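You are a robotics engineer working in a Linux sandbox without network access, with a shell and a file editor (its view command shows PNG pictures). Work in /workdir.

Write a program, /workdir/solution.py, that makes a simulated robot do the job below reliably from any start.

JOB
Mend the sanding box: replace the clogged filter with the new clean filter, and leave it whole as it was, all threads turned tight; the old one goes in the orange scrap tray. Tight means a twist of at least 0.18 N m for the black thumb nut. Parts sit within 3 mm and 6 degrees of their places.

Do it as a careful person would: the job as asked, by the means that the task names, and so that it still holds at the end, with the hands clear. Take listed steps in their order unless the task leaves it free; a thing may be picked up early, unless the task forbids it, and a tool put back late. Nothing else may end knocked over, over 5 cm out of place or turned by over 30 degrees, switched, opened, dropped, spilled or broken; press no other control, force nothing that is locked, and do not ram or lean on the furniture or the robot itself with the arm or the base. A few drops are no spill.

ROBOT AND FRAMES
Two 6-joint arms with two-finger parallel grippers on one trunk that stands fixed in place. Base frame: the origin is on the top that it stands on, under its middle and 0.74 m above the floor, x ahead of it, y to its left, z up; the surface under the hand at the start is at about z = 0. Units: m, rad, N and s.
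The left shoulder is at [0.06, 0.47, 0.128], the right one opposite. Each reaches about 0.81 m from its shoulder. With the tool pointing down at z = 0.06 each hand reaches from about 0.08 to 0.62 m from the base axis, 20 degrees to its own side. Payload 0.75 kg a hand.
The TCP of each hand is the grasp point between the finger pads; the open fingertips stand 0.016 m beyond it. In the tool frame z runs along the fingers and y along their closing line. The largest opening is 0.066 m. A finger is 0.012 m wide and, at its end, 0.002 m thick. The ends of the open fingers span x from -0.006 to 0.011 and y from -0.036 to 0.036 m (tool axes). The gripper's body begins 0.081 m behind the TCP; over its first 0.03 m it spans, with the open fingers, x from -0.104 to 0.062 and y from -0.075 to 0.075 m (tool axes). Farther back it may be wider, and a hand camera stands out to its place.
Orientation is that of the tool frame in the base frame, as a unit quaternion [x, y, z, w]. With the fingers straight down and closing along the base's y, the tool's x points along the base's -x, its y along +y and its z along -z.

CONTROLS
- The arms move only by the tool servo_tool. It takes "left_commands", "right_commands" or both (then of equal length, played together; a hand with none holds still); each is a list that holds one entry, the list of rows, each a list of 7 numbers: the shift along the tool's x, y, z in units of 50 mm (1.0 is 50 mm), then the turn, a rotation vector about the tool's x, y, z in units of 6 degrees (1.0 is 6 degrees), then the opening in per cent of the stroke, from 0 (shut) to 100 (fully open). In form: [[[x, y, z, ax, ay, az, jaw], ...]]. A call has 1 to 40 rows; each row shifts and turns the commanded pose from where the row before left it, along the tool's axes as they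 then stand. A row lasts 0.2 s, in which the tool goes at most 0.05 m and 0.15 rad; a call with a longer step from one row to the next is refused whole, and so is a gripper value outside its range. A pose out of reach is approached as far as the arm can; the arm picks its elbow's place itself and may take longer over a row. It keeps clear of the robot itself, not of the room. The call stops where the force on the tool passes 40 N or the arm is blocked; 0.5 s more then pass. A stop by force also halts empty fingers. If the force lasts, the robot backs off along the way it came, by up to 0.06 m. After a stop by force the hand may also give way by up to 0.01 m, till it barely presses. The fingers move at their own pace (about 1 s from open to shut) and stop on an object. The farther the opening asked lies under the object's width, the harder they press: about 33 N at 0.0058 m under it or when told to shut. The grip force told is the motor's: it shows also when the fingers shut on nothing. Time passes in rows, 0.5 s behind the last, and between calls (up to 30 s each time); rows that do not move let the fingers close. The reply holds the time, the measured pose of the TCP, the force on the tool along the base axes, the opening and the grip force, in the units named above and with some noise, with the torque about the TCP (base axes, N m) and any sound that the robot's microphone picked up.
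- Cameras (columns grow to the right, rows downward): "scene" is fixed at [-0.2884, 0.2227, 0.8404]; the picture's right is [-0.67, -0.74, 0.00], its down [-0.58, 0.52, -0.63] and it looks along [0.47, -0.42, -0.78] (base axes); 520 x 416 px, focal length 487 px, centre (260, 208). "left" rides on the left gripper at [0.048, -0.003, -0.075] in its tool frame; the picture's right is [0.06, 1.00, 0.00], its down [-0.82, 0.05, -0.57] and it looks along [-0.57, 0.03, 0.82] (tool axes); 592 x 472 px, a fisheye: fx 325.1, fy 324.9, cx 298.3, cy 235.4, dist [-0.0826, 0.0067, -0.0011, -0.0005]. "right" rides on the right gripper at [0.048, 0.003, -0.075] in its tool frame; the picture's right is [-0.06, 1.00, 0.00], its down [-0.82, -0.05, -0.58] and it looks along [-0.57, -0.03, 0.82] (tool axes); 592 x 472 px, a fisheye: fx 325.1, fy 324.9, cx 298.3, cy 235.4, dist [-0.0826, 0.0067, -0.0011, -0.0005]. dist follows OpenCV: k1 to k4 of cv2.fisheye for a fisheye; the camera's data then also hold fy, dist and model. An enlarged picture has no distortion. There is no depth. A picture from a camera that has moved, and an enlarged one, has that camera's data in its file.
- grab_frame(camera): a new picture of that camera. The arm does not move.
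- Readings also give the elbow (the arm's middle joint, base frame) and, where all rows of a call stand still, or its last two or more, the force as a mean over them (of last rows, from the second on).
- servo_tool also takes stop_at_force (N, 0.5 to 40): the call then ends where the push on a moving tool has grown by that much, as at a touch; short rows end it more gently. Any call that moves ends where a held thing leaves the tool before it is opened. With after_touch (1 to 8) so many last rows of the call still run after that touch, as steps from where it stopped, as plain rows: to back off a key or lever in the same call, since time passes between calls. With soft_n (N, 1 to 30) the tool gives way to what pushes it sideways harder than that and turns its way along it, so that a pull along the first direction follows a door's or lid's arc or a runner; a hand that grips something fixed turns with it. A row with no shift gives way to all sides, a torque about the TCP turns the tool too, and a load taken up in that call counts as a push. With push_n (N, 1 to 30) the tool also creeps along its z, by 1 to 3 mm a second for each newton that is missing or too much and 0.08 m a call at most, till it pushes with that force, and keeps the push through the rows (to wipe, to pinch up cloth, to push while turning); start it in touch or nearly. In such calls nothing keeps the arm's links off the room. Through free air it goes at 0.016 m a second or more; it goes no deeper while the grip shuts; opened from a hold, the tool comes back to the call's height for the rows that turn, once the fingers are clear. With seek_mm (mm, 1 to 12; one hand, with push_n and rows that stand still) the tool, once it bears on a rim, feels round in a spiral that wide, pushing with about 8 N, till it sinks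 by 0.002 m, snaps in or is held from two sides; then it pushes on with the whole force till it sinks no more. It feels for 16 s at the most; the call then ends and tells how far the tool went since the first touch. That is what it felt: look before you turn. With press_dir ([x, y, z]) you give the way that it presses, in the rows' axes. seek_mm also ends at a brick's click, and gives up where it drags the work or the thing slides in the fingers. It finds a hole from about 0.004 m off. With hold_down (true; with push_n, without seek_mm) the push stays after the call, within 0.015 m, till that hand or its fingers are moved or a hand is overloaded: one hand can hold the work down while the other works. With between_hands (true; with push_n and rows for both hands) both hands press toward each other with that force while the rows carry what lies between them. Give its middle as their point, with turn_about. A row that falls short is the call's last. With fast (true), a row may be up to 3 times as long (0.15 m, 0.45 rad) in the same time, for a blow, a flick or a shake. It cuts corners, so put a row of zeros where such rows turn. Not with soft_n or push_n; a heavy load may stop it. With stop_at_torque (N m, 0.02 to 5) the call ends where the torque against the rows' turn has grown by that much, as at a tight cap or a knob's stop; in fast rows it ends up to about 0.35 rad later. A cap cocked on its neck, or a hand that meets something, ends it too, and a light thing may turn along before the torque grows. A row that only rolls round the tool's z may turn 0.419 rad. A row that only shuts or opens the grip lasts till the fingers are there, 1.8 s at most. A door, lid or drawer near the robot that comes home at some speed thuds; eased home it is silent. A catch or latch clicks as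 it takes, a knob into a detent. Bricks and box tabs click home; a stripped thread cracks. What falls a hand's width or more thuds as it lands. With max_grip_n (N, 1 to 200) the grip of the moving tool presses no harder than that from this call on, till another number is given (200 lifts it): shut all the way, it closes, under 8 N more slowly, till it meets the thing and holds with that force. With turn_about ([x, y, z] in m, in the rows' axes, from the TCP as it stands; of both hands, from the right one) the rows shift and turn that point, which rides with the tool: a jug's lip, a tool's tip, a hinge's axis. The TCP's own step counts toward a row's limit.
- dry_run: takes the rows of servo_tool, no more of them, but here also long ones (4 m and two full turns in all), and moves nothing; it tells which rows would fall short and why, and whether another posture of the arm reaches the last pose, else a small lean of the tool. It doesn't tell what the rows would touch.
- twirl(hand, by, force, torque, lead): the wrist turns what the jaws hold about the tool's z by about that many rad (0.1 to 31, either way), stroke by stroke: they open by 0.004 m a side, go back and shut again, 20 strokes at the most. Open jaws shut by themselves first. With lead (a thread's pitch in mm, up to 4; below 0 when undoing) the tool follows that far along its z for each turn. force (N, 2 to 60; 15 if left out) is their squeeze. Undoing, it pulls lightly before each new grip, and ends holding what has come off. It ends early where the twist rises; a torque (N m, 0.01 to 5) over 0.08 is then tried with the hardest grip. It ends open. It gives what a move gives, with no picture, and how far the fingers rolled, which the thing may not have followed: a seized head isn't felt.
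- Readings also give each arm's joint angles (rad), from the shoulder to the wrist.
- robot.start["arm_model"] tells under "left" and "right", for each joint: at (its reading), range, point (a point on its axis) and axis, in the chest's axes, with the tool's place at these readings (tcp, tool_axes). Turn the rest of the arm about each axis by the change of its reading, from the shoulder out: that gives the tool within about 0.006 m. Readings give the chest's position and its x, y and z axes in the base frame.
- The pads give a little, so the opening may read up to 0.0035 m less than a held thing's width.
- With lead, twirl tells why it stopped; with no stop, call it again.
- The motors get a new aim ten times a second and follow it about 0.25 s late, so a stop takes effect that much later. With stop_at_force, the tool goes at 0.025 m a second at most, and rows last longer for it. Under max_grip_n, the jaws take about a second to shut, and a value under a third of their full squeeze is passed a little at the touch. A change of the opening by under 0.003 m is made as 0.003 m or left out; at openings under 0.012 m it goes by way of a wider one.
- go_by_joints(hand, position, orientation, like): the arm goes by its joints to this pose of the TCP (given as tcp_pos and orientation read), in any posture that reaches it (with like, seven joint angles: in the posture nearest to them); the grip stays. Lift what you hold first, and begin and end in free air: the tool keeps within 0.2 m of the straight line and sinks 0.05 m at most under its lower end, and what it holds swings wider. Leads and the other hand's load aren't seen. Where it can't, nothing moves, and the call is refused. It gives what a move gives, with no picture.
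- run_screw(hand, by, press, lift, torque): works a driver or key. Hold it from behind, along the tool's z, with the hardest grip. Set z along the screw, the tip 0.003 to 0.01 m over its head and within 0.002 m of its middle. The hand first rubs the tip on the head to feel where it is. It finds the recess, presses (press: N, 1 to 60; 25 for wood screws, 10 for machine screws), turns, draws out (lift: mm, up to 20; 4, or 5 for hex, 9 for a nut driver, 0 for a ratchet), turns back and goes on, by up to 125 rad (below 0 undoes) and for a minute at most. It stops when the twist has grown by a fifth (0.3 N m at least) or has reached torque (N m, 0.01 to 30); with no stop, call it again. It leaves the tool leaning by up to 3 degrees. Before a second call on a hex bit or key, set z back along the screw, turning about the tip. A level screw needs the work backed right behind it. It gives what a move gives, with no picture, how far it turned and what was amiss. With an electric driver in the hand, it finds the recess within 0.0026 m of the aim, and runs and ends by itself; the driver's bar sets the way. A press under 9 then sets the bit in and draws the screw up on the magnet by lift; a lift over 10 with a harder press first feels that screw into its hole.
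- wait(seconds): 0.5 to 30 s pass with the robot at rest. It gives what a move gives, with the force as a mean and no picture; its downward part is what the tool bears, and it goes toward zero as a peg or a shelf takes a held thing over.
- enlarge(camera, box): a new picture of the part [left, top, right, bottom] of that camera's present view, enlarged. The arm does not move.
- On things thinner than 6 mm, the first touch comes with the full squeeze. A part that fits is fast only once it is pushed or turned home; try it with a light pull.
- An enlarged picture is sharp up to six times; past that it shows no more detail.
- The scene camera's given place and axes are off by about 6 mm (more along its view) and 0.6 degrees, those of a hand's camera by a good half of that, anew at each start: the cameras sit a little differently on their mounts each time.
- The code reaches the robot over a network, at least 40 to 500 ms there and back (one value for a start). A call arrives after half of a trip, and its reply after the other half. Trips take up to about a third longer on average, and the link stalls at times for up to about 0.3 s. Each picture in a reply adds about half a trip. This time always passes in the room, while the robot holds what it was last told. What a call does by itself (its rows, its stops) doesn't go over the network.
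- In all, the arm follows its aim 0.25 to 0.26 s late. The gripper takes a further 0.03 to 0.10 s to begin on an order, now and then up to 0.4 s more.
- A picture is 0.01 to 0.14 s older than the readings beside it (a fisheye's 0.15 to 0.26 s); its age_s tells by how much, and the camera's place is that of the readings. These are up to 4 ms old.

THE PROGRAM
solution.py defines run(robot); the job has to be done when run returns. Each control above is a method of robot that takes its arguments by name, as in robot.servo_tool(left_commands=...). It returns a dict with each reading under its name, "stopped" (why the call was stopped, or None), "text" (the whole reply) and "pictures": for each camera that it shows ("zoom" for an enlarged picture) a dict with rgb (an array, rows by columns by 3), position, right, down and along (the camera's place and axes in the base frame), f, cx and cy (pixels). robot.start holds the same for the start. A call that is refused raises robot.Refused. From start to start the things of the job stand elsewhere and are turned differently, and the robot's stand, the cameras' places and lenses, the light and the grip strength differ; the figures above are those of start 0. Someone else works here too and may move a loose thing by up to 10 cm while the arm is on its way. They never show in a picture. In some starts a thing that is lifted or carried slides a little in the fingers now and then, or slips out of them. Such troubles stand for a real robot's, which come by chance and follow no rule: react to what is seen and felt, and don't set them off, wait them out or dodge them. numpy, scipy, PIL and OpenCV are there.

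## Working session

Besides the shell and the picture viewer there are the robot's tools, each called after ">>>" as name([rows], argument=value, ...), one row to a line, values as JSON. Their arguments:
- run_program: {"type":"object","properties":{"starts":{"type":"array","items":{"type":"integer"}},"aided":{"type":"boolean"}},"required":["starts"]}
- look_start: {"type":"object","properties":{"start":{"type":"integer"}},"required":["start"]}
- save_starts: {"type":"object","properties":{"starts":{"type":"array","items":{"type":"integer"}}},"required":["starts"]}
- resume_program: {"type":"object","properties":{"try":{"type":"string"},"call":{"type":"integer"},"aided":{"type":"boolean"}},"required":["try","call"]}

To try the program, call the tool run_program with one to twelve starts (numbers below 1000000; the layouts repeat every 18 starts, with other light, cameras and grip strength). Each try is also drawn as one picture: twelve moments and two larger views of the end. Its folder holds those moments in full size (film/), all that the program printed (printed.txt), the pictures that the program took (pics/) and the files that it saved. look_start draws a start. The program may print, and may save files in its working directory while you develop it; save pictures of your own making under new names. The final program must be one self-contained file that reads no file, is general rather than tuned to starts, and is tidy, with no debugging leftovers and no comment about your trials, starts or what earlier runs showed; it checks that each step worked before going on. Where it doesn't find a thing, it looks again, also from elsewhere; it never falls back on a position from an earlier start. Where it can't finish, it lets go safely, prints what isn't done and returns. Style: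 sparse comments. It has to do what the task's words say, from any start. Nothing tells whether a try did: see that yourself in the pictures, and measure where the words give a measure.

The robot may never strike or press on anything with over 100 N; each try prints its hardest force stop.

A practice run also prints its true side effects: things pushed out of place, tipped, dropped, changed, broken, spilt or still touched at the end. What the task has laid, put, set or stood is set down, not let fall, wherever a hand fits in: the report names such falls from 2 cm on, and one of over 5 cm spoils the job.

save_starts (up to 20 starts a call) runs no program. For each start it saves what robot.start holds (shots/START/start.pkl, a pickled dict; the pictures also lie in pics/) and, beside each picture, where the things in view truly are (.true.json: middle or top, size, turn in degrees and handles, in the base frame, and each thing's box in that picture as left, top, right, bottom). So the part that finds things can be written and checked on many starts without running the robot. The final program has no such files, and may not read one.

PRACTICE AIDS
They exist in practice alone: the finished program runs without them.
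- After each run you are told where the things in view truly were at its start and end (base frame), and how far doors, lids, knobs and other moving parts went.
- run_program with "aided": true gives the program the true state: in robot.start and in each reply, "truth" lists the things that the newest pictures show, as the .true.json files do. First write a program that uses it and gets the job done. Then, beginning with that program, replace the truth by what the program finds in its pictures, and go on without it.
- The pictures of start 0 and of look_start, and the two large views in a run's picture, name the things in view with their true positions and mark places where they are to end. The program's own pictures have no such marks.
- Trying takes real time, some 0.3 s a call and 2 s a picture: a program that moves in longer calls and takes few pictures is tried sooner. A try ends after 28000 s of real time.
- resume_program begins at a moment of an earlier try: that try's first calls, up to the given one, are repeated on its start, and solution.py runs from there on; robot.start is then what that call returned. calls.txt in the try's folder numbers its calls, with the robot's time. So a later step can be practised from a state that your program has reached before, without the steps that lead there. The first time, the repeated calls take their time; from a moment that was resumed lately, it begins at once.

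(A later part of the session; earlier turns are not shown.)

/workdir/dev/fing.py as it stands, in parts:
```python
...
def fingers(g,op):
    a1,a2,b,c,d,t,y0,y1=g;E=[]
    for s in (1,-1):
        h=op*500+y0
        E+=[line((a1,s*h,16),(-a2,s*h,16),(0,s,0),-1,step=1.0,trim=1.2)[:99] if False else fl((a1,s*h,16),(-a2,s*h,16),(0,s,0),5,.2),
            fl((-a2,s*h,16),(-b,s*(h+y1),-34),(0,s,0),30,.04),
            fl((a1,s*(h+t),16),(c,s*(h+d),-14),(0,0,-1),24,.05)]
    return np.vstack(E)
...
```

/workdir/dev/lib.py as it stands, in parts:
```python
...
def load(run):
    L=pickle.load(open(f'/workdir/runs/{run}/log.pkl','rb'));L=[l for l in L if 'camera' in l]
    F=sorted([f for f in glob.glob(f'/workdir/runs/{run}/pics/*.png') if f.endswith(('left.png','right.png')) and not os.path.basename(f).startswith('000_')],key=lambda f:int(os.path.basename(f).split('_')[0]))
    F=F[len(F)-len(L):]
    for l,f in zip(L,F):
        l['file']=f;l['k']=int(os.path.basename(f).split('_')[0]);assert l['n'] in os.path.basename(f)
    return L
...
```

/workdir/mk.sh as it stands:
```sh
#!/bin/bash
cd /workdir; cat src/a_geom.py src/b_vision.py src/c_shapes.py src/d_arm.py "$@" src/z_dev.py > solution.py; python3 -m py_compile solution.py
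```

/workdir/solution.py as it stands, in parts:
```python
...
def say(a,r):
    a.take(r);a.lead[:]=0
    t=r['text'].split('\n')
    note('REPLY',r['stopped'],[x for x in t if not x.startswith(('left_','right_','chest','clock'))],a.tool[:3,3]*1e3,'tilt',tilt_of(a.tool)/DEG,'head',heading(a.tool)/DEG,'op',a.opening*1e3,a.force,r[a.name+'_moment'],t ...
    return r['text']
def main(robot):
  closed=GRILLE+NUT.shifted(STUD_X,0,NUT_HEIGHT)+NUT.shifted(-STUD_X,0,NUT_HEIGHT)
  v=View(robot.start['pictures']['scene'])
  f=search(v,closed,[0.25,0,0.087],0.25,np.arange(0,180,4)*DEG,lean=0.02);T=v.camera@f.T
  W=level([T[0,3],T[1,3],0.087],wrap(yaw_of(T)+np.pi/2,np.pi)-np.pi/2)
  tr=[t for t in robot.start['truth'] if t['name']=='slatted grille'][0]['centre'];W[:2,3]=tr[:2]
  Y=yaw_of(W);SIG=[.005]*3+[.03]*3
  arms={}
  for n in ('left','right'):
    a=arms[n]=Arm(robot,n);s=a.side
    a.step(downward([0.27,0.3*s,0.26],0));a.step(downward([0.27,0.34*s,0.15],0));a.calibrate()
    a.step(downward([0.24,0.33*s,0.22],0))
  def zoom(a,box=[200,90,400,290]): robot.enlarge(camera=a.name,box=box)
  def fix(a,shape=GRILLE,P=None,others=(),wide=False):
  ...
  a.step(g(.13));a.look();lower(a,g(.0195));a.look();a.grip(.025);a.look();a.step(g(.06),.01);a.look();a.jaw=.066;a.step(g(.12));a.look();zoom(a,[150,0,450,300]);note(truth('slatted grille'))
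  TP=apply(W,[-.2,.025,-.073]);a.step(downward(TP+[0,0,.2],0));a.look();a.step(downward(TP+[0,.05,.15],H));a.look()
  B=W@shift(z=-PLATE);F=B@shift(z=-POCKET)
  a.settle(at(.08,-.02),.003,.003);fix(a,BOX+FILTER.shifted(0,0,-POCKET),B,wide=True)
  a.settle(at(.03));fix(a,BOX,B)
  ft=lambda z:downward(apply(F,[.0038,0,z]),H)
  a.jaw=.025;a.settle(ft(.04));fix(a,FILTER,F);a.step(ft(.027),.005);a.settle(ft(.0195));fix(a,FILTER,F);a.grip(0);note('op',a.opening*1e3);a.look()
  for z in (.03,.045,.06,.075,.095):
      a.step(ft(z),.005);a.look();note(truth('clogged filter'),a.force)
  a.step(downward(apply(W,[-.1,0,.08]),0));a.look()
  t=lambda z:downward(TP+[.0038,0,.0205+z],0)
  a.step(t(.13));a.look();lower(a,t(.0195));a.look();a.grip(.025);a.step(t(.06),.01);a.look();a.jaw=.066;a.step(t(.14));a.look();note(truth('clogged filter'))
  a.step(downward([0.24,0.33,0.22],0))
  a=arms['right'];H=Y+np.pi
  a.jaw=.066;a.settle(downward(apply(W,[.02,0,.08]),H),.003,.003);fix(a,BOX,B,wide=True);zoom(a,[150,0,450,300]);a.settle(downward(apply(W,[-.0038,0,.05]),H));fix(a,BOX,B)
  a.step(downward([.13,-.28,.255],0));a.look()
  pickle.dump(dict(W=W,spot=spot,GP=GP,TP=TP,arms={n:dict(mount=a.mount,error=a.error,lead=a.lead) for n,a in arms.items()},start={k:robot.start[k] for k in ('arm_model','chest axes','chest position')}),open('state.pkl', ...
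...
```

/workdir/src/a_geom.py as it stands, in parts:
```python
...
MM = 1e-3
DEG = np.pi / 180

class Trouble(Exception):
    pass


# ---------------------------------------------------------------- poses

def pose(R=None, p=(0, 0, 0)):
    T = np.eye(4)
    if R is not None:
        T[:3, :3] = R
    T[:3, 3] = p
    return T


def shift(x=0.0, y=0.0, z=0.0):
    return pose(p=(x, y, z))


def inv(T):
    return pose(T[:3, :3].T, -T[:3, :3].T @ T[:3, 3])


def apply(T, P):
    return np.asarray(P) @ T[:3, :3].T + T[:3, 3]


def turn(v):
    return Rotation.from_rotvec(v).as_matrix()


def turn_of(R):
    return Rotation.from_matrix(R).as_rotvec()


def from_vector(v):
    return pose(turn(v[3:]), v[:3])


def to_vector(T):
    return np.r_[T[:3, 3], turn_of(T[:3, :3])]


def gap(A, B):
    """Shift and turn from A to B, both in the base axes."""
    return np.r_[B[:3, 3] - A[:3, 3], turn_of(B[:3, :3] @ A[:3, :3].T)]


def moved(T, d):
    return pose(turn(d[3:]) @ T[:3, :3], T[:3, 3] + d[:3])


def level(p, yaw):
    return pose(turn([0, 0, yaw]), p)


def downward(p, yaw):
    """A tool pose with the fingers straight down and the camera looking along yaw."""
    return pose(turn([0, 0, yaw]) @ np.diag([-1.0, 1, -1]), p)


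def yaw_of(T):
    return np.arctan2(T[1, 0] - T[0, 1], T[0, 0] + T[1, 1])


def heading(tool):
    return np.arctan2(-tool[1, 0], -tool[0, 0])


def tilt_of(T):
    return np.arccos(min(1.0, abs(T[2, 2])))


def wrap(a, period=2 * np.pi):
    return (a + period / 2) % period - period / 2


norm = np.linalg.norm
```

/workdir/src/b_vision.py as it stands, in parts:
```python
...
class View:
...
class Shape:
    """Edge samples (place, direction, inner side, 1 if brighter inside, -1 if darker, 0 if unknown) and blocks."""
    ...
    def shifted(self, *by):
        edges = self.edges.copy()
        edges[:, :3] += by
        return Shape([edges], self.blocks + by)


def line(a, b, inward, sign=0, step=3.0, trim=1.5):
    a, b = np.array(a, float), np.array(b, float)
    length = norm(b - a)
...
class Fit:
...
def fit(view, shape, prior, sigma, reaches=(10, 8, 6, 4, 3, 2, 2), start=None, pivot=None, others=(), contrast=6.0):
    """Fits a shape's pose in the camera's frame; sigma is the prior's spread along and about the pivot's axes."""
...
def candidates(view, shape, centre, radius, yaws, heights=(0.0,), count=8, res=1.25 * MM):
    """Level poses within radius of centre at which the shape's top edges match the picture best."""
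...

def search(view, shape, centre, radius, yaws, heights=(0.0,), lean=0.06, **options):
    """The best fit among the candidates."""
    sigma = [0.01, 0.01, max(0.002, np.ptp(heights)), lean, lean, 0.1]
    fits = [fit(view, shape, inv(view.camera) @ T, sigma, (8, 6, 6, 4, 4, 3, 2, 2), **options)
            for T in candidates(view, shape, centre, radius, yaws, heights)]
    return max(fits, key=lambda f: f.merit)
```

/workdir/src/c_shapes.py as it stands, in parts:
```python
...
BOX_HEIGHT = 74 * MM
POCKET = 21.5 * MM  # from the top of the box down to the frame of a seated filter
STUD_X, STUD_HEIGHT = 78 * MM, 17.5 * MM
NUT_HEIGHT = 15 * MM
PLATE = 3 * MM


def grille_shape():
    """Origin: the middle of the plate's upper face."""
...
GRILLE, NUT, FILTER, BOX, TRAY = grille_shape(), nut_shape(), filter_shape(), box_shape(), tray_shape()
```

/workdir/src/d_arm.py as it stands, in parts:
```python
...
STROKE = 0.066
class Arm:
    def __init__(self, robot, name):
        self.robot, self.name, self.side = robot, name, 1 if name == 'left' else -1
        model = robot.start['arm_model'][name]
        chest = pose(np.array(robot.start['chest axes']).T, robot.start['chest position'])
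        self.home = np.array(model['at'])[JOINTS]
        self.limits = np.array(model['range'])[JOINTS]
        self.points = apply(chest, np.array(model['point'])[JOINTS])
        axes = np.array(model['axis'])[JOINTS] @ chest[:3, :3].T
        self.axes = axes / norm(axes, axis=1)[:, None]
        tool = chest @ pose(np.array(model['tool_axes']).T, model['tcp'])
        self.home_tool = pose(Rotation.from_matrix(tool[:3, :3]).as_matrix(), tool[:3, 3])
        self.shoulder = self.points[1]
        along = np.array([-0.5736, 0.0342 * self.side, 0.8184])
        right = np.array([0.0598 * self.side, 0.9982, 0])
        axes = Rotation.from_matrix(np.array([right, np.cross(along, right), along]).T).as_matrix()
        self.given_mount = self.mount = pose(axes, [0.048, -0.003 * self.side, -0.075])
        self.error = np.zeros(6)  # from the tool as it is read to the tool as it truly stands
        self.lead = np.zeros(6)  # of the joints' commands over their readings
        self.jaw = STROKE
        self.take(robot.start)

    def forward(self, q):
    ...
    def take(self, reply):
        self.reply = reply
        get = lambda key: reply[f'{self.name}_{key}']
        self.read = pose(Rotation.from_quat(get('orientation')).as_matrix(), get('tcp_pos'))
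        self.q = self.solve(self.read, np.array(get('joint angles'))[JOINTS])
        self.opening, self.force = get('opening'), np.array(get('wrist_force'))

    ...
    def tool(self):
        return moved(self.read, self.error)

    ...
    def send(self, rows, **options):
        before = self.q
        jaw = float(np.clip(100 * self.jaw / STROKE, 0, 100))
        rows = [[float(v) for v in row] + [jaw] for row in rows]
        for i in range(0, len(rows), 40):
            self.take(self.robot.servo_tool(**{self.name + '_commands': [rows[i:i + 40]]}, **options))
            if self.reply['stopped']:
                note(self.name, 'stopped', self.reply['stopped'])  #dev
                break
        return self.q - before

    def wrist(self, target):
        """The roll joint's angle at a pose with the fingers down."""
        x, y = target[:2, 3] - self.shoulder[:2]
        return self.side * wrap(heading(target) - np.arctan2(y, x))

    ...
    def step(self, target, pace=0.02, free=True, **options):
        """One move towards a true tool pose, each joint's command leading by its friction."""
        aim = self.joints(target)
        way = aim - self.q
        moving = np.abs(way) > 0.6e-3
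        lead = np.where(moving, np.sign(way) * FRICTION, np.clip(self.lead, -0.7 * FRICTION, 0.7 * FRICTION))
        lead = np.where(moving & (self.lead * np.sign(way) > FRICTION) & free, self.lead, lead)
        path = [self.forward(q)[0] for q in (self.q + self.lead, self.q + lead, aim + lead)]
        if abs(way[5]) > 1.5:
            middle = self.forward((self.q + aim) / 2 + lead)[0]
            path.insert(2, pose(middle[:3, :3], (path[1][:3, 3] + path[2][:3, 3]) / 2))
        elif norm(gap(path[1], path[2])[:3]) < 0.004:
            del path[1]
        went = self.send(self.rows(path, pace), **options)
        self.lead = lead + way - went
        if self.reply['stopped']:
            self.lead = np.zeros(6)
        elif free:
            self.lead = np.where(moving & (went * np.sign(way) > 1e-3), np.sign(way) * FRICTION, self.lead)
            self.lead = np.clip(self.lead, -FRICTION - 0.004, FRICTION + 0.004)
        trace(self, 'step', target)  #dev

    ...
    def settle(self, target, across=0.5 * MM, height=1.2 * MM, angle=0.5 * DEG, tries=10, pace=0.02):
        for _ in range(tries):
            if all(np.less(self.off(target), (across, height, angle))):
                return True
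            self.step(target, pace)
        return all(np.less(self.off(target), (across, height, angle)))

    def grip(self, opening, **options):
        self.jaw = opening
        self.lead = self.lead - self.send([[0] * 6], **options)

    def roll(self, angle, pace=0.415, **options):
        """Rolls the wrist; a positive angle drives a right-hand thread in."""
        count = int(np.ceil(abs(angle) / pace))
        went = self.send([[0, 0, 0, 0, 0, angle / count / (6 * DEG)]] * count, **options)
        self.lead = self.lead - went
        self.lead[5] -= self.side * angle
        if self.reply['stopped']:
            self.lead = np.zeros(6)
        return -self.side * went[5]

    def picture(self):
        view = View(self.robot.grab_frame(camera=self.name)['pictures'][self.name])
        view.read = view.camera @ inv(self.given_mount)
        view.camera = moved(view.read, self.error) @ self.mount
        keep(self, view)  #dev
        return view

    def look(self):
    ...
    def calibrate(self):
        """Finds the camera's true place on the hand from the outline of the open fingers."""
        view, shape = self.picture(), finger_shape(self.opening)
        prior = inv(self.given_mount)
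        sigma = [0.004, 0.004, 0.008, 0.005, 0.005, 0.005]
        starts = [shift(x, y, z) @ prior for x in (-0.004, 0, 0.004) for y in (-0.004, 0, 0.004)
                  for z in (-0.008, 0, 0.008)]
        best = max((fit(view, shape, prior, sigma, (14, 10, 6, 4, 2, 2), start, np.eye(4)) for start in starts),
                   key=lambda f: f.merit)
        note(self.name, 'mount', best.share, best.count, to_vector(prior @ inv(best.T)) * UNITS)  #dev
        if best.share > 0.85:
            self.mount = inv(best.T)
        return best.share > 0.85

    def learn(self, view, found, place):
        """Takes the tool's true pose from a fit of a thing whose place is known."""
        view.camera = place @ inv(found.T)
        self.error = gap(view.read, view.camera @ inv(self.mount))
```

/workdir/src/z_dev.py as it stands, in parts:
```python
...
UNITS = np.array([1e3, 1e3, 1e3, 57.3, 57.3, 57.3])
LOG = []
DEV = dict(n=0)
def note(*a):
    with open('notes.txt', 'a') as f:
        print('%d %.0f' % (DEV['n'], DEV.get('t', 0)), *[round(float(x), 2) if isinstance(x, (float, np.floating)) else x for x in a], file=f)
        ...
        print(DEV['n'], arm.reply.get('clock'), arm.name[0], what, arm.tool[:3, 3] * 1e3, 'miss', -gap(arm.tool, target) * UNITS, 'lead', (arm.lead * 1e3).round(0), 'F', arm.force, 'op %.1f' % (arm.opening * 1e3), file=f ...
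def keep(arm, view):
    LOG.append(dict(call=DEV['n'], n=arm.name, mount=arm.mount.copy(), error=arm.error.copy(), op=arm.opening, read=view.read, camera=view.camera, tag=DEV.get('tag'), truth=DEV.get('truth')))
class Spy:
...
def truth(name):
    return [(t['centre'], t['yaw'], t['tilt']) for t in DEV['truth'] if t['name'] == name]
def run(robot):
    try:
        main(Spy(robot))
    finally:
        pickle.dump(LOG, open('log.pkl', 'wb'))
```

View /tmp/m.png

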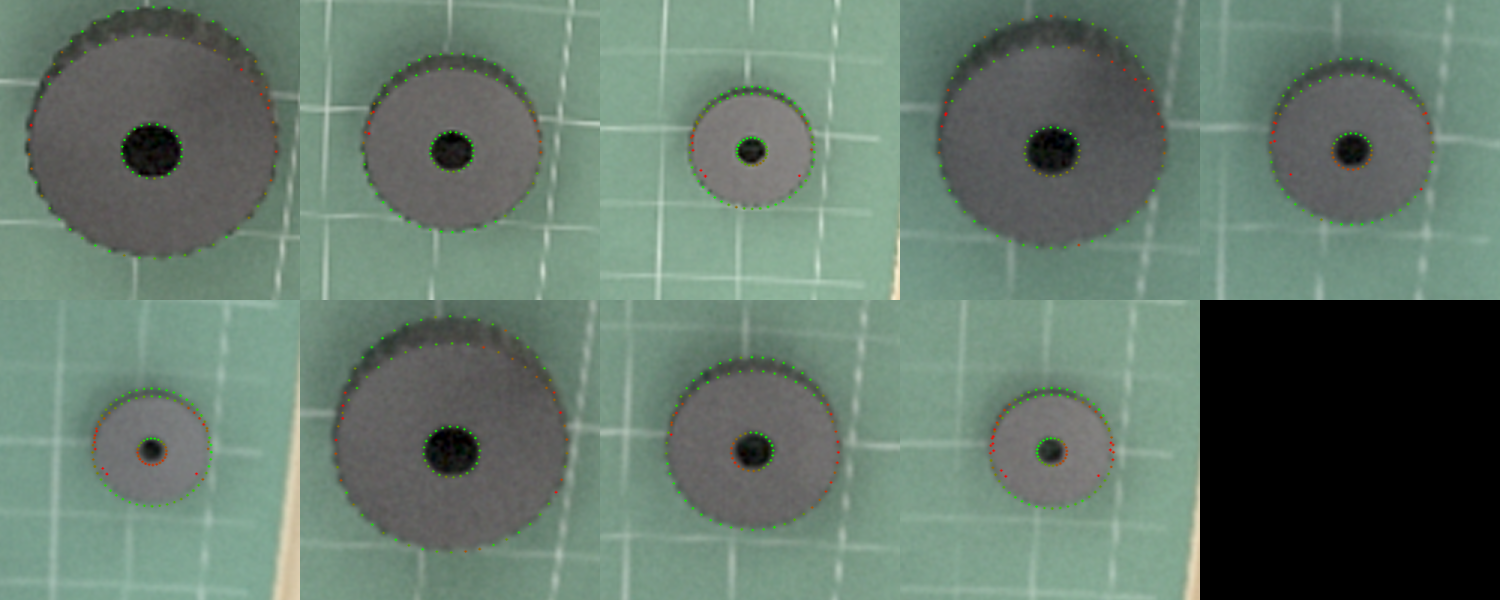

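```bash
cd /workdir; python3 - <<'E'
import re
def sub(f,a,b):
    s=open(f).read();assert a in s,(f,a);open(f,'w').write(s.replace(a,b,1))
sub('src/a_geom.py','''class Trouble(Exception):
    pass
''','''class Trouble(Exception):
    """The job cannot go on."""


class Mishap(Trouble):
    """A step went wrong and may be tried again."""
''')
sub('src/b_vision.py','''        return Shape([edges], self.blocks + by)
''','''        return Shape([edges], self.blocks + by)

    def unsigned(self):
        return Shape([np.c_[self.edges[:, :9], np.zeros(len(self.edges))]], self.blocks)
''')
s=open('src/b_vision.py').read()
i=s.index('def search(')
s=s[:i]+'''def search(view, shape, centre, radius, yaws, heights=(0.0,), lean=0.06, **options):
    sigma = [0.01, 0.01, max(0.002, np.ptp(heights)), lean, lean, 0.1 if len(yaws) > 1 else 0.002]
    return [fit(view, shape, inv(view.camera) @ T, sigma, (8, 6, 6, 4, 4, 3, 2, 2), **options)
            for T in candidates(view, shape, centre, radius, yaws, heights)]


def best_of(fits):
    return max(fits, key=lambda f: f.merit, default=Fit(None))
'''
open('src/b_vision.py','w').write(s)
f='src/d_arm.py'
sub(f,'''        self.jaw = STROKE
        self.take''','''        self.jaw = STROKE
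        self.load = self.held = None  # the part in the fingers and its pose in the tool's frame
        self.take''')
sub(f,'''                break
        return self.q - before
''','''                break
        if self.load and self.opening < 0.6 * self.load.width:
            part, self.load, self.lead = self.load, None, np.zeros(6)
            part.place = level([*apply(self.tool, self.held[:3, 3])[:2], part.height + MAT], heading(self.tool))
            raise Mishap(f'the {part.name} slipped out of the fingers')
        return self.q - before
''')
sub(f,'''        self.lead = lead + way - went
        if self.reply['stopped']:
            self.lead = np.zeros(6)
        elif free:''','''        joints_log(self, way, went, lead, free)  #dev
        self.lead = lead + way - went
        if self.reply['stopped']:
            self.lead = np.zeros(6)
            raise Mishap(f'the {self.name} hand was stopped')
        if free:''')
sub(f,'''    def roll(self, angle, pace=0.415, **options):
        """Rolls the wrist; a positive angle drives a right-hand thread in."""
        count = int(np.ceil(abs(angle) / pace))
        went = self.send([[0, 0, 0, 0, 0, angle / count / (6 * DEG)]] * count, **options)
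''','''    def roll(self, angle, pace=0.415, **options):
        """Rolls the wrist; a positive angle drives a right-hand thread in."""
        count = int(abs(angle) / pace) + 1
        went = self.send([[0, 0, 0, 0, 0, angle / count / (6 * DEG)]] * count, **options)
''')
sub(f,'''        best = max((fit(view, shape, prior, sigma, (14, 10, 6, 4, 2, 2), start, np.eye(4)) for start in starts),
                   key=lambda f: f.merit)
''','''        best = best_of(fit(view, shape, prior, sigma, (14, 10, 6, 4, 2, 2), start, np.eye(4)) for start in starts)
''')
s=open(f).read()
i=s.index('    def learn(')
s=s[:i]+'''    def learn(self, view, found, yaw=None):
        """Takes the hand's true lean from the fit of a level thing, and its turn too if the thing's is known."""
        seen = view.camera @ found.T
        change = level((0, 0, 0), yaw_of(seen) if yaw is None else yaw)[:3, :3] @ seen[:3, :3].T
        self.error[3:] = turn_of(change @ turn(self.error[3:]))
        view.camera = moved(view.read, self.error) @ self.mount
'''
open(f,'w').write(s)
sub('src/c_shapes.py','PLATE = 3 * MM\n','PLATE = 3 * MM\nMAT = 10 * MM\nPITCH, THREAD = 1 * MM, 5.5 * MM  # of a stud, and the length over which a nut engages it\n')
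sub('src/z_dev.py','def keep(','''JL = []
def joints_log(arm, way, went, lead, free):
    JL.append(dict(call=DEV['n'], n=arm.name, way=way, went=went, lead=lead, before=arm.lead.copy(), free=free, q=arm.q.copy(), F=arm.force, load=arm.load and arm.load.name))
def keep(''')
sub('src/z_dev.py',"        pickle.dump(LOG, open('log.pkl', 'wb'))","        pickle.dump(LOG, open('log.pkl', 'wb')); pickle.dump(JL, open('joints.pkl', 'wb'))")
sub('src/z_dev.py',"truth=DEV.get('truth')))","truth=DEV.get('truth'), held=arm.held, load=arm.load and arm.load.name))")
sub('src/z_dev.py',"for t in DEV['truth'] if","for t in DEV.get('truth', []) if")
E
cat > src/e_job.py <<'E'


# ---------------------------------------------------------------- finding and handling parts

CARRY = 0.16  # height of the TCP at which a part in the hand clears the box
PAD = 3.8 * MM  # from the middle of the pads to the TCP
CONTACT = 5.5  # N of upward force that friction alone doesn't give
LOOKOUTS = [(0.16, 0.34), (0.16, 0.22), (0.27, 0.34), (0.27, 0.18), (0.16, 0.1), (0.27, 0.02), (0.16, -0.04),
            (0.3, 0.46)]


class Part:
    def __init__(self, name, shape, height, least, width=0.0, grasp=(0, 0, 0)):
        self.name, self.shape = name, shape
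        self.height = height  # of its origin over its foot
        self.least = least  # share of its edges that a sighting has to confirm
        self.width = width  # opening at which the fingers hold it
        self.grasp = downward(grasp, 0)
        self.round = shape is NUT
        self.contrast = 3.0 if self.round else 6.0
        self.place = self.twin = None


def facing(arm, place):
    """The place, or the same turned end for end, whichever asks less of the wrist."""
    return min((place, place @ level((0, 0, 0), np.pi)), key=lambda T: abs(arm.wrist(T @ downward((0, 0, 0), 0))))


def travel(arm, target, height=CARRY):
    """Up, across and down to a pose."""
    here = arm.tool
    if norm(gap(here, target)[:2]) > 0.02 or norm(gap(here, target)[3:]) > 20 * DEG:
        if here[2, 3] < height - 0.01:
            arm.step(shift(z=height - here[2, 3]) @ here)
        arm.step(shift(z=max(0, height - target[2, 3])) @ target)
    if not arm.settle(target, 3 * MM, 4 * MM, 3 * DEG, tries=5):
        raise Mishap(f'the {arm.name} hand falls short of its aim')


def rest(arm):
    travel(arm, downward((0.24, 0.33 * arm.side, 0.22), 0), 0.19)


class Hands:
    """Sighting, picking and placing, by either arm."""

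    box = None

    def accept(self, arm, part, view, fits, yaw=None):
        twin = part.twin and part.twin.place
        if twin is not None:
            fits = [f for f in fits if norm(gap(view.camera @ f.T, twin)[:2]) > 0.025]
        best = best_of(fits)
        if best.T is not None: note(arm.name[0], 'sees', part.name, best.share, best.count, (view.camera @ best.T)[:3, 3] * 1e3, yaw_of(view.camera @ best.T) / DEG, 'tilt', tilt_of(view.camera @ best.T) / DEG, 'err', arm.error[3:] / DEG)  #dev
        if best.share < part.least or best.count < 50:
            return False
        if part is self.box:
            if yaw is not None:
                off = wrap(yaw - yaw_of(view.camera @ best.T), np.pi)
                yaw = yaw_of(view.camera @ best.T) + off if abs(off) < 8 * DEG else None
            arm.learn(view, best, yaw)
        part.place = view.camera @ best.T
        return True

    def options(self, arm, part):
        return dict(contrast=part.contrast, others=[(arm.load.shape, inv(arm.mount) @ arm.held)] if arm.load else [])

    def sight(self, arm, part, radius=0.0, yaw=None):
        """Looks for a part at its place, or within a radius of it."""
        view, options = arm.look(), self.options(arm, part)
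        sigma = [0.005] * 3 + ([0.01, 0.01, 0.002] if part.round else [0.03] * 3)
        fits = [fit(view, part.shape, inv(view.camera) @ part.place, sigma, **options)]
        if radius:
            yaws = yaw_of(part.place) + np.array([0] if part.round else range(-12, 13, 3)) * DEG
            fits += search(view, part.shape, part.place[:3, 3], radius, yaws, np.arange(-14, 15, 7) * MM,
                           0.01 if part.round else 0.06, **options)
        return self.accept(arm, part, view, fits, yaw)

    def scan(self, arm, part):
        """Looks for a part all over the camera's view, on the table and on the box."""
        view, options = arm.look(), self.options(arm, part)
        yaws = [-arm.side * np.pi / 2] if part.round else np.arange(0, 180, 4) * DEG
        fits = []
        for floor in [MAT] + [MAT + BOX_HEIGHT] * (part.width > 0):
            centre = np.r_[apply(arm.tool, (-0.03, 0, 0))[:2], floor + part.height]
            fits += search(view, part.shape, centre, 0.18, yaws, (-10 * MM, 0), 0.01 if part.round else 0.06, **options)
        return self.accept(arm, part, view, fits)

    def overlook(self, arm, part, **options):
        place = facing(arm, part.place)
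        x, y, z = apply(place, (-0.03, 0, 0.11))
        travel(arm, downward((x, y, max(z, CARRY)), yaw_of(place)))
        return self.sight(arm, part, 0.05, **options)

    def find(self, arm, part, **options):
        """Brings the hand over a part; looks about if it isn't where it was seen last."""
        if not arm.load:
            arm.jaw = STROKE
        if part.place is not None:
            if self.overlook(arm, part, **options) or self.scan(arm, part) and self.overlook(arm, part):
                return
        for x, y in LOOKOUTS:
            travel(arm, downward((x, y * arm.side, 0.23), -arm.side * np.pi / 2))
            if self.scan(arm, part) and self.overlook(arm, part):
                return
        raise Trouble(f'the {part.name} is nowhere to be seen')

    def track(self, arm, part):
        if not (self.sight(arm, part) or self.sight(arm, part, 0.03)):
            raise Mishap(f'lost sight of the {part.name}')

    def approach(self, arm, part, aim, heights):
        """Comes down on aim(), a tool pose that follows from the part's place, sighting the part on the way."""
        for height in heights:
            for _ in range(4):
                if height > 0.02:
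                    travel(arm, shift(z=height) @ aim())
                else:
                    arm.settle(shift(z=height) @ aim(), 1 * MM, 1.5 * MM, 1 * DEG, pace=0.006)
                self.track(arm, part)
                if all(np.less(arm.off(shift(z=height) @ aim()), (max(1.5 * MM, height / 8), 6 * MM, 3 * DEG))):
                    break
            else:
                raise Mishap(f'the hand does not come to rest over the {part.name}')

    def close_on(self, arm, part):
        arm.grip(0)
        note(arm.name[0], 'grips', part.name, arm.opening * 1e3, to_vector(inv(facing(arm, part.place) @ part.grasp) @ arm.tool) * UNITS)  #dev
        if abs(arm.opening - part.width) > 2 * MM:
            arm.grip(part.width + 0.014)
            raise Mishap(f'the fingers missed the {part.name}')
        arm.held = inv(arm.tool) @ facing(arm, part.place)
        arm.held[1, 3] = 0
        arm.load = part

    def lift(self, arm, by):
        start = arm.tool
        for height in np.linspace(0, by, int(by / 0.012) + 2)[1:]:
            arm.step(shift(z=height) @ start, 0.005)

    def pick(self, arm, part):
        if arm.load:
            return
        self.find(arm, part)
        arm.jaw = part.width + 0.018
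        self.approach(arm, part, lambda: facing(arm, part.place) @ part.grasp, (0.045, 0.018, 0))
        self.close_on(arm, part)
        self.lift(arm, 0.045)

    def feel(self, arm):
        """Measures how the part lies in the fingers."""
        part, view = arm.load, arm.look()
        prior = inv(arm.mount) @ arm.held
        sigma = [0.003, 0.001, 0.003] + ([0.01, 0.03, 0.002] if part.round else [0.03, 0.06, 0.03])
        starts = [prior @ from_vector(np.array([x, 0, z, 0, pitch, 0])) for x in (0, -0.004, 0.004)
                  for z in (0, -0.004, 0.004) for pitch in (0, -0.08, 0.08)]
        best = best_of(fit(view, part.shape, prior, sigma, start=T, contrast=part.contrast) for T in starts)
        note(arm.name[0], 'feels', part.name, best.share, best.count, to_vector(part.grasp @ arm.mount @ best.T) * UNITS)  #dev
        if best.share > 0.75 * part.least:
            arm.held = arm.mount @ best.T

    def lower(self, arm, place, start, beyond):
        """Goes down in small steps till the part bears; tells how high over the place it then is."""
        target = place @ inv(arm.held)
        arm.settle(shift(z=start + 3 * MM) @ target, 1 * MM, 2 * MM, pace=0.006)
        arm.settle(shift(z=start) @ target, height=1.5 * MM, angle=0.3 * DEG, pace=0.004)
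        for height in np.arange(start - 1.5 * MM, -beyond, -1.5 * MM):
            arm.step(shift(z=height) @ target, 0.004, free=False)
            if arm.force[2] > CONTACT:
                break
        left = gap(target, arm.tool)[2]
        note(arm.name[0], 'lowered', arm.load.name, gap(target, arm.tool) * UNITS, 'aim', height * 1e3, arm.force, truth(dict(nut='black thumb nut', grille='slatted grille').get(arm.load.name.split()[-1], arm.load.name)))  #dev
        arm.step(arm.tool, free=False)
        return left

    def release(self, arm):
        part, arm.load = arm.load, None
        part.place = arm.tool @ arm.held
        for _ in range(4):
            arm.grip(part.width + 0.014)
            if arm.opening > arm.jaw - 2 * MM:
                break
            arm.step(shift(z=2 * MM) @ arm.tool)
        return part

    def withdraw(self, arm):
        part = self.release(arm)
        self.lift(arm, 0.04)
        self.track(arm, part)

    def set_down(self, arm, place):
        place = facing(arm, place)
        travel(arm, shift(z=0.03) @ place @ inv(arm.held))
        self.feel(arm)
        self.lower(arm, place, 10 * MM, 14 * MM)
        self.withdraw(arm)


# ---------------------------------------------------------------- the job

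SWING = 2.7  # how far the wrist rolls either way in a stroke
RISE = PITCH * SWING / np.pi
SEARCH = [(0, 0)] + [(r * np.cos(a), r * np.sin(a)) for r, n in ((1.3 * MM, 6), (2.6 * MM, 10))
                     for a in np.arange(n) * 2 * np.pi / n]
COVERED = GRILLE.shifted(0, 0, PLATE)


class Job(Hands):
    def __init__(self, robot):
        self.robot = robot
        self.left, self.right = self.arms = Arm(robot, 'left'), Arm(robot, 'right')
        self.box = Part('box', COVERED, BOX_HEIGHT, 0.5)
        self.tray = Part('tray', TRAY, 25 * MM, 0.5)
        self.grille = Part('grille', GRILLE.unsigned(), PLATE, 0.5, 5.3 * MM, (PAD, 0, 20 * MM))
        self.old, self.new = (Part(name, FILTER, 20.5 * MM, 0.5, 7 * MM, (PAD, 0, 20 * MM))
                              for name in ('clogged filter', 'clean filter'))
        self.nuts = {arm: Part(f'{arm.name} nut', NUT, NUT_HEIGHT, 0.45, 26.5 * MM, (0, 0, 7 * MM)) for arm in self.arms}
        for a, b in ((self.old, self.new), tuple(self.nuts.values())):
            a.twin, b.twin = b, a
        self.yaw = None

    def on_box(self, arm, x, y, z):
        return facing(arm, self.box.place) @ shift(x, y, z)

    def on_stud(self, arm, height=0.0):
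        """The place of this arm's nut, so far above its seat."""
        return self.on_box(arm, -STUD_X, 0, PLATE + NUT_HEIGHT + height)

    def beside_box(self, part, x, y, floor):
        place = level(self.box.place[:3, 3] + (x, y, floor + part.height - BOX_HEIGHT - MAT), 0)
        return place @ level((0, 0, 0), np.pi / 2) if part.round else place

    def prepare(self, arm):
        for y in (0.34, 0.42, 0.28):
            arm.jaw = STROKE
            arm.step(downward((0.27, 0.3 * arm.side, 0.26), 0))
            arm.step(downward((0.27, y * arm.side, 0.15), 0))
            if arm.calibrate():
                return
        raise Trouble(f'the {arm.name} camera does not show the fingers clearly')

    def spot_box(self):
        view = View(self.robot.grab_frame(camera='scene')['pictures']['scene'])
        closed = GRILLE + NUT.shifted(STUD_X, 0, NUT_HEIGHT) + NUT.shifted(-STUD_X, 0, NUT_HEIGHT)
        best = best_of(search(view, closed, (0.25, 0, MAT + BOX_HEIGHT + PLATE), 0.25, np.arange(0, 180, 4) * DEG,
                              lean=0.02))
        note('scene', best.share, (view.camera @ best.T)[:3, 3] * 1e3, yaw_of(view.camera @ best.T) / DEG)  #dev
        if best.share > 0.5:
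            seen = view.camera @ best.T
            self.yaw = yaw_of(seen)
            self.box.place = level((*seen[:2, 3], MAT + BOX_HEIGHT), self.yaw)

    def stroke(self, arm, height, way, **options):
        """Winds the open hand back, takes the nut and turns it: way is 1 to tighten, -1 to undo."""
        nut = self.nuts[arm]
        arm.grip(nut.width + 0.011)
        arm.roll(arm.side * arm.q[5] - way * SWING)
        self.track(arm, self.box)
        centre = apply(self.on_stud(arm, height), nut.grasp[:3, 3])
        arm.settle(downward(centre, heading(arm.tool)), 0.7 * MM, 1.2 * MM, 0.7 * DEG, pace=0.006)
        arm.grip(0)
        if abs(arm.opening - nut.width) > 2 * MM:
            raise Mishap(f'the fingers missed the {nut.name}')
        if way > 0:
            arm.step(shift(z=-1.5 * MM) @ arm.tool, free=False)
        turned = arm.roll(2 * way * SWING, **options)
        note(arm.name[0], 'stroke', height * 1e3, turned, arm.opening * 1e3, (inv(self.on_stud(arm)) @ arm.tool)[:3, 3] * 1e3, arm.force, arm.reply[arm.name + '_moment'], truth('black thumb nut'))  #dev
        return turned

    def nut_height(self, arm, guess):
        """How far the nut stands above its seat; the hand is open around it afterwards."""
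        nut = self.nuts[arm]
        arm.grip(nut.width + 0.011)
        arm.roll(arm.side * (arm.q[5] - arm.wrist(self.on_stud(arm) @ nut.grasp)))
        arm.settle(self.on_stud(arm, guess) @ nut.grasp, 1 * MM, 2 * MM, 1 * DEG, pace=0.006)
        self.track(arm, self.box)
        view = arm.look()
        prior = inv(view.camera) @ self.on_stud(arm, guess)
        best = best_of(fit(view, NUT, prior, [0.4 * MM, 0.4 * MM, 4 * MM, 0.01, 0.01, 0.002], (6, 4, 3, 2, 2),
                           prior @ shift(z=z * MM), contrast=nut.contrast) for z in range(-6, 7, 2))
        nut.place = view.camera @ best.T
        note(arm.name[0], 'nut height', best.share, best.count, (inv(self.on_stud(arm)) @ nut.place)[:3, 3] * 1e3, truth('black thumb nut'))  #dev
        if best.share < 0.3:
            raise Mishap(f'the {nut.name} is not on its stud')
        return (inv(self.on_stud(arm)) @ nut.place)[2, 3]

    def comes_off(self, arm):
        nut = self.nuts[arm]
        height = self.nut_height(arm, THREAD)
        if height < THREAD / 2:
            return False
        arm.settle(self.on_stud(arm, height) @ nut.grasp, 0.7 * MM, 1.2 * MM, pace=0.006)
        self.close_on(arm, nut)
        start, before = arm.tool, gap(self.box.place, arm.tool)[2]
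        for rise in (2 * MM, 4 * MM, 6 * MM):
            arm.step(shift(z=rise) @ start, 0.004, free=False)
            if arm.force[2] < -9:
                break
        self.track(arm, self.box)
        note(arm.name[0], 'pull', (gap(self.box.place, arm.tool)[2] - before) * 1e3, arm.force)  #dev
        if gap(self.box.place, arm.tool)[2] - before > 2 * MM:
            return True
        arm.step(start, 0.004, free=False)
        arm.load = None
        return False

    def reach_stud(self, arm, height):
        nut = self.nuts[arm]
        self.find(arm, self.box, yaw=self.yaw)
        arm.jaw = nut.width + 0.014
        self.approach(arm, self.box, lambda: self.on_stud(arm, height) @ nut.grasp, (0.03, 0.014))

    def take_nut_off(self, arm):
        nut = self.nuts[arm]
        if not nut.loose:
            self.reach_stud(arm, 0)
            arm.step(self.on_stud(arm, 4 * MM) @ nut.grasp, 0.005)
            for count in range(1, 21):
                self.stroke(arm, min((count - 1) * RISE, THREAD), -1)
                if count * RISE > THREAD + PITCH and count % 2 == 0 and self.comes_off(arm):
                    break
            else:
                raise Trouble(f'the {nut.name} does not come off')
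            nut.loose = True
            self.lift(arm, 0.016)
        self.pick(arm, nut)
        self.set_down(arm, self.beside_box(nut, 0.14, 0.06 * arm.side, MAT))

    def take_grille_off(self, arm):
        if self.box.shape is COVERED:
            self.find(arm, self.box)
            self.grille.place = self.on_box(arm, 0, 0, PLATE)
        self.pick(arm, self.grille)
        self.box.shape = BOX
        self.set_down(arm, self.beside_box(self.grille, 0.11, 0.37, 0))

    def scrap_filter(self, arm):
        if not arm.load:
            self.find(arm, self.tray)
        if self.old.place is None:
            self.find(arm, self.box)
            self.old.place = self.on_box(arm, 0, 0, -POCKET)
        self.pick(arm, self.old)
        inside = lambda: facing(arm, self.tray.place) @ shift(z=-0.5 * MM)
        travel(arm, shift(z=0.04) @ inside() @ inv(arm.held))
        if not self.sight(arm, self.tray, 0.03):
            self.find(arm, self.tray)
        self.set_down(arm, inside())
        if norm(gap(self.old.place, inside())[:3]) > 0.02:
            raise Mishap('the clogged filter is not in the tray')

    def fit_filter(self, arm):
        seat = lambda: self.on_box(arm, 0, 0, -POCKET)
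        if not arm.load:
            self.find(arm, self.box)
        self.pick(arm, self.new)
        travel(arm, shift(z=0.075) @ seat() @ inv(arm.held))
        for x, y in SEARCH[:7]:
            self.feel(arm)
            self.approach(arm, self.box, lambda: seat() @ inv(arm.held), (0.052,))
            if self.lower(arm, seat() @ shift(2 * x, 2 * y), 0.047, 6 * MM) < 4 * MM:
                break
            self.lift(arm, gap(arm.tool, shift(z=0.052) @ seat() @ inv(arm.held))[2])
        else:
            raise Mishap('the clean filter does not go in')
        self.withdraw(arm)
        self.track(arm, self.box)
        self.check(self.new, seat())

    def check(self, part, seat):
        off = gap(seat, part.place)
        note('check', part.name, off[:3] * 1e3, tilt_of(inv(seat) @ part.place) / DEG, wrap(yaw_of(part.place) - yaw_of(seat), np.pi) / DEG)  #dev
        if norm(off[:3]) > 3 * MM or tilt_of(inv(seat) @ part.place) > 2.5 * DEG:
            raise Mishap(f'the {part.name} does not sit in its place')

    def fit_grille(self, arm):
        grille = self.grille
        seat = lambda: self.on_box(arm, 0, 0, PLATE)
        if not arm.load:
            self.find(arm, self.box)
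            self.approach(arm, self.box, lambda: seat() @ grille.grasp, (0.04, 0.02))
        self.pick(arm, grille)
        travel(arm, shift(z=0.035) @ seat() @ inv(arm.held))
        for x, y in SEARCH:
            self.feel(arm)
            self.lower(arm, seat() @ shift(x, y), STUD_HEIGHT + 4 * MM, 4 * MM)
            self.feel(arm)
            ends = apply(inv(seat()) @ arm.tool @ arm.held, [(-STUD_X, 0, 0), (STUD_X, 0, 0)])
            note('ends', ends * 1e3)  #dev
            if ends[:, 2].max() < 5 * MM:
                break
            self.lift(arm, 0.025)
        else:
            raise Mishap('the grille does not go over the studs')
        self.withdraw(arm)
        self.check(grille, seat())
        self.box.shape = COVERED

    def fit_nut(self, arm):
        nut = self.nuts[arm]
        if nut.loose:
            self.pick(arm, nut)
            self.feel(arm)
            seat = lambda: self.on_stud(arm, THREAD)
            travel(arm, shift(z=0.035) @ seat() @ inv(arm.held), 0.145)
            for x, y in SEARCH:
                self.feel(arm)
                self.approach(arm, self.box, lambda: seat() @ inv(arm.held), (0.016,))
                if self.lower(arm, seat() @ shift(x, y), 12 * MM, 4 * MM) < 4 * MM:
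                    break
                self.lift(arm, 0.006)
            else:
                raise Mishap(f'the {nut.name} does not go on its stud')
            self.release(arm)
            nut.loose = False
        else:
            self.reach_stud(arm, THREAD)
        self.tighten(arm)
        self.lift(arm, 0.03)

    def steps(self):
        left, right = self.arms
        return [('taking off the left nut', left, self.take_nut_off),
                ('taking off the right nut', right, self.take_nut_off),
                ('taking off the grille', left, self.take_grille_off),
                ('putting the clogged filter in the tray', left, self.scrap_filter),
                ('fitting the clean filter', right, self.fit_filter),
                ('fitting the grille', left, self.fit_grille),
                ('fitting and tightening the left nut', left, self.fit_nut),
                ('fitting and tightening the right nut', right, self.fit_nut)]

    def attempt(self, arm, step):
        for left in (3, 2, 1, 0):
            try:
                return step(arm)
            except Mishap as mishap:
                note('MISHAP', mishap)  #dev
                if not left:
                    raise
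                print(f'Trying again: {mishap}.')
                if not arm.load:
                    arm.grip(max(arm.jaw, arm.opening + 0.012))
                self.lift(arm, 0.03)

    def work(self, steps):
        for nut in self.nuts.values(): nut.loose = False
        for arm in self.arms:
            self.prepare(arm)
            rest(arm)
        self.spot_box()
        while steps:
            _, arm, step = steps[0]
            note('=====', _)  #dev
            self.attempt(arm, step)
            steps.pop(0)
            if not steps or steps[0][1] is not arm:
                rest(arm)
E
cat > dev/e7.py <<'E'

def say(a,what,r=None):
    if r is not None:
        a.take(r);a.lead[:]=0
    r=a.reply;t=r['text'].split('\n')
    note(what,r['stopped'],[x for x in t if not x.startswith(('left_','right_','chest','clock'))],a.tool[:3,3]*1e3,'q7',a.q[5],'op',a.opening*1e3,a.force,r[a.name+'_moment'],truth('black thumb nut'),truth('sanding box'))
def tighten(self,arm):
    self.nut_height(arm,THREAD)
    for k in range(12):
        h=max(0,THREAD-k*RISE)
        if k<4: self.stroke(arm,h,1,stop_at_torque=0.2)
        else: self.stroke(arm,h,1,pace=0.14,stop_at_torque=0.15)
        if arm.reply['stopped']: break
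    say(arm,'STOP')
    if arm.name=='left':
        for k in range(6):
            arm.roll(0.04);say(arm,'more')
            if abs(arm.reply['left_moment'][2])>0.4:break
    else:
        self.nut_height(arm,0);arm.jaw=0.037
        say(arm,'twirl',self.robot.twirl(hand=arm.name,by=1.5,torque=0.28,lead=1))
    self.nut_height(arm,0)
Job.tighten=tighten
def main(robot):
    job=Job(robot);steps=job.steps()
    if abs(robot.start['left_tcp_pos'][1]-0.0201)<0.002: steps=[steps[i] for i in (0,6,1,7)]
    job.work(steps)
E
./mk.sh src/e_job.py dev/e7.py; wc -l solution.py
```

```text
1078 solution.py
```

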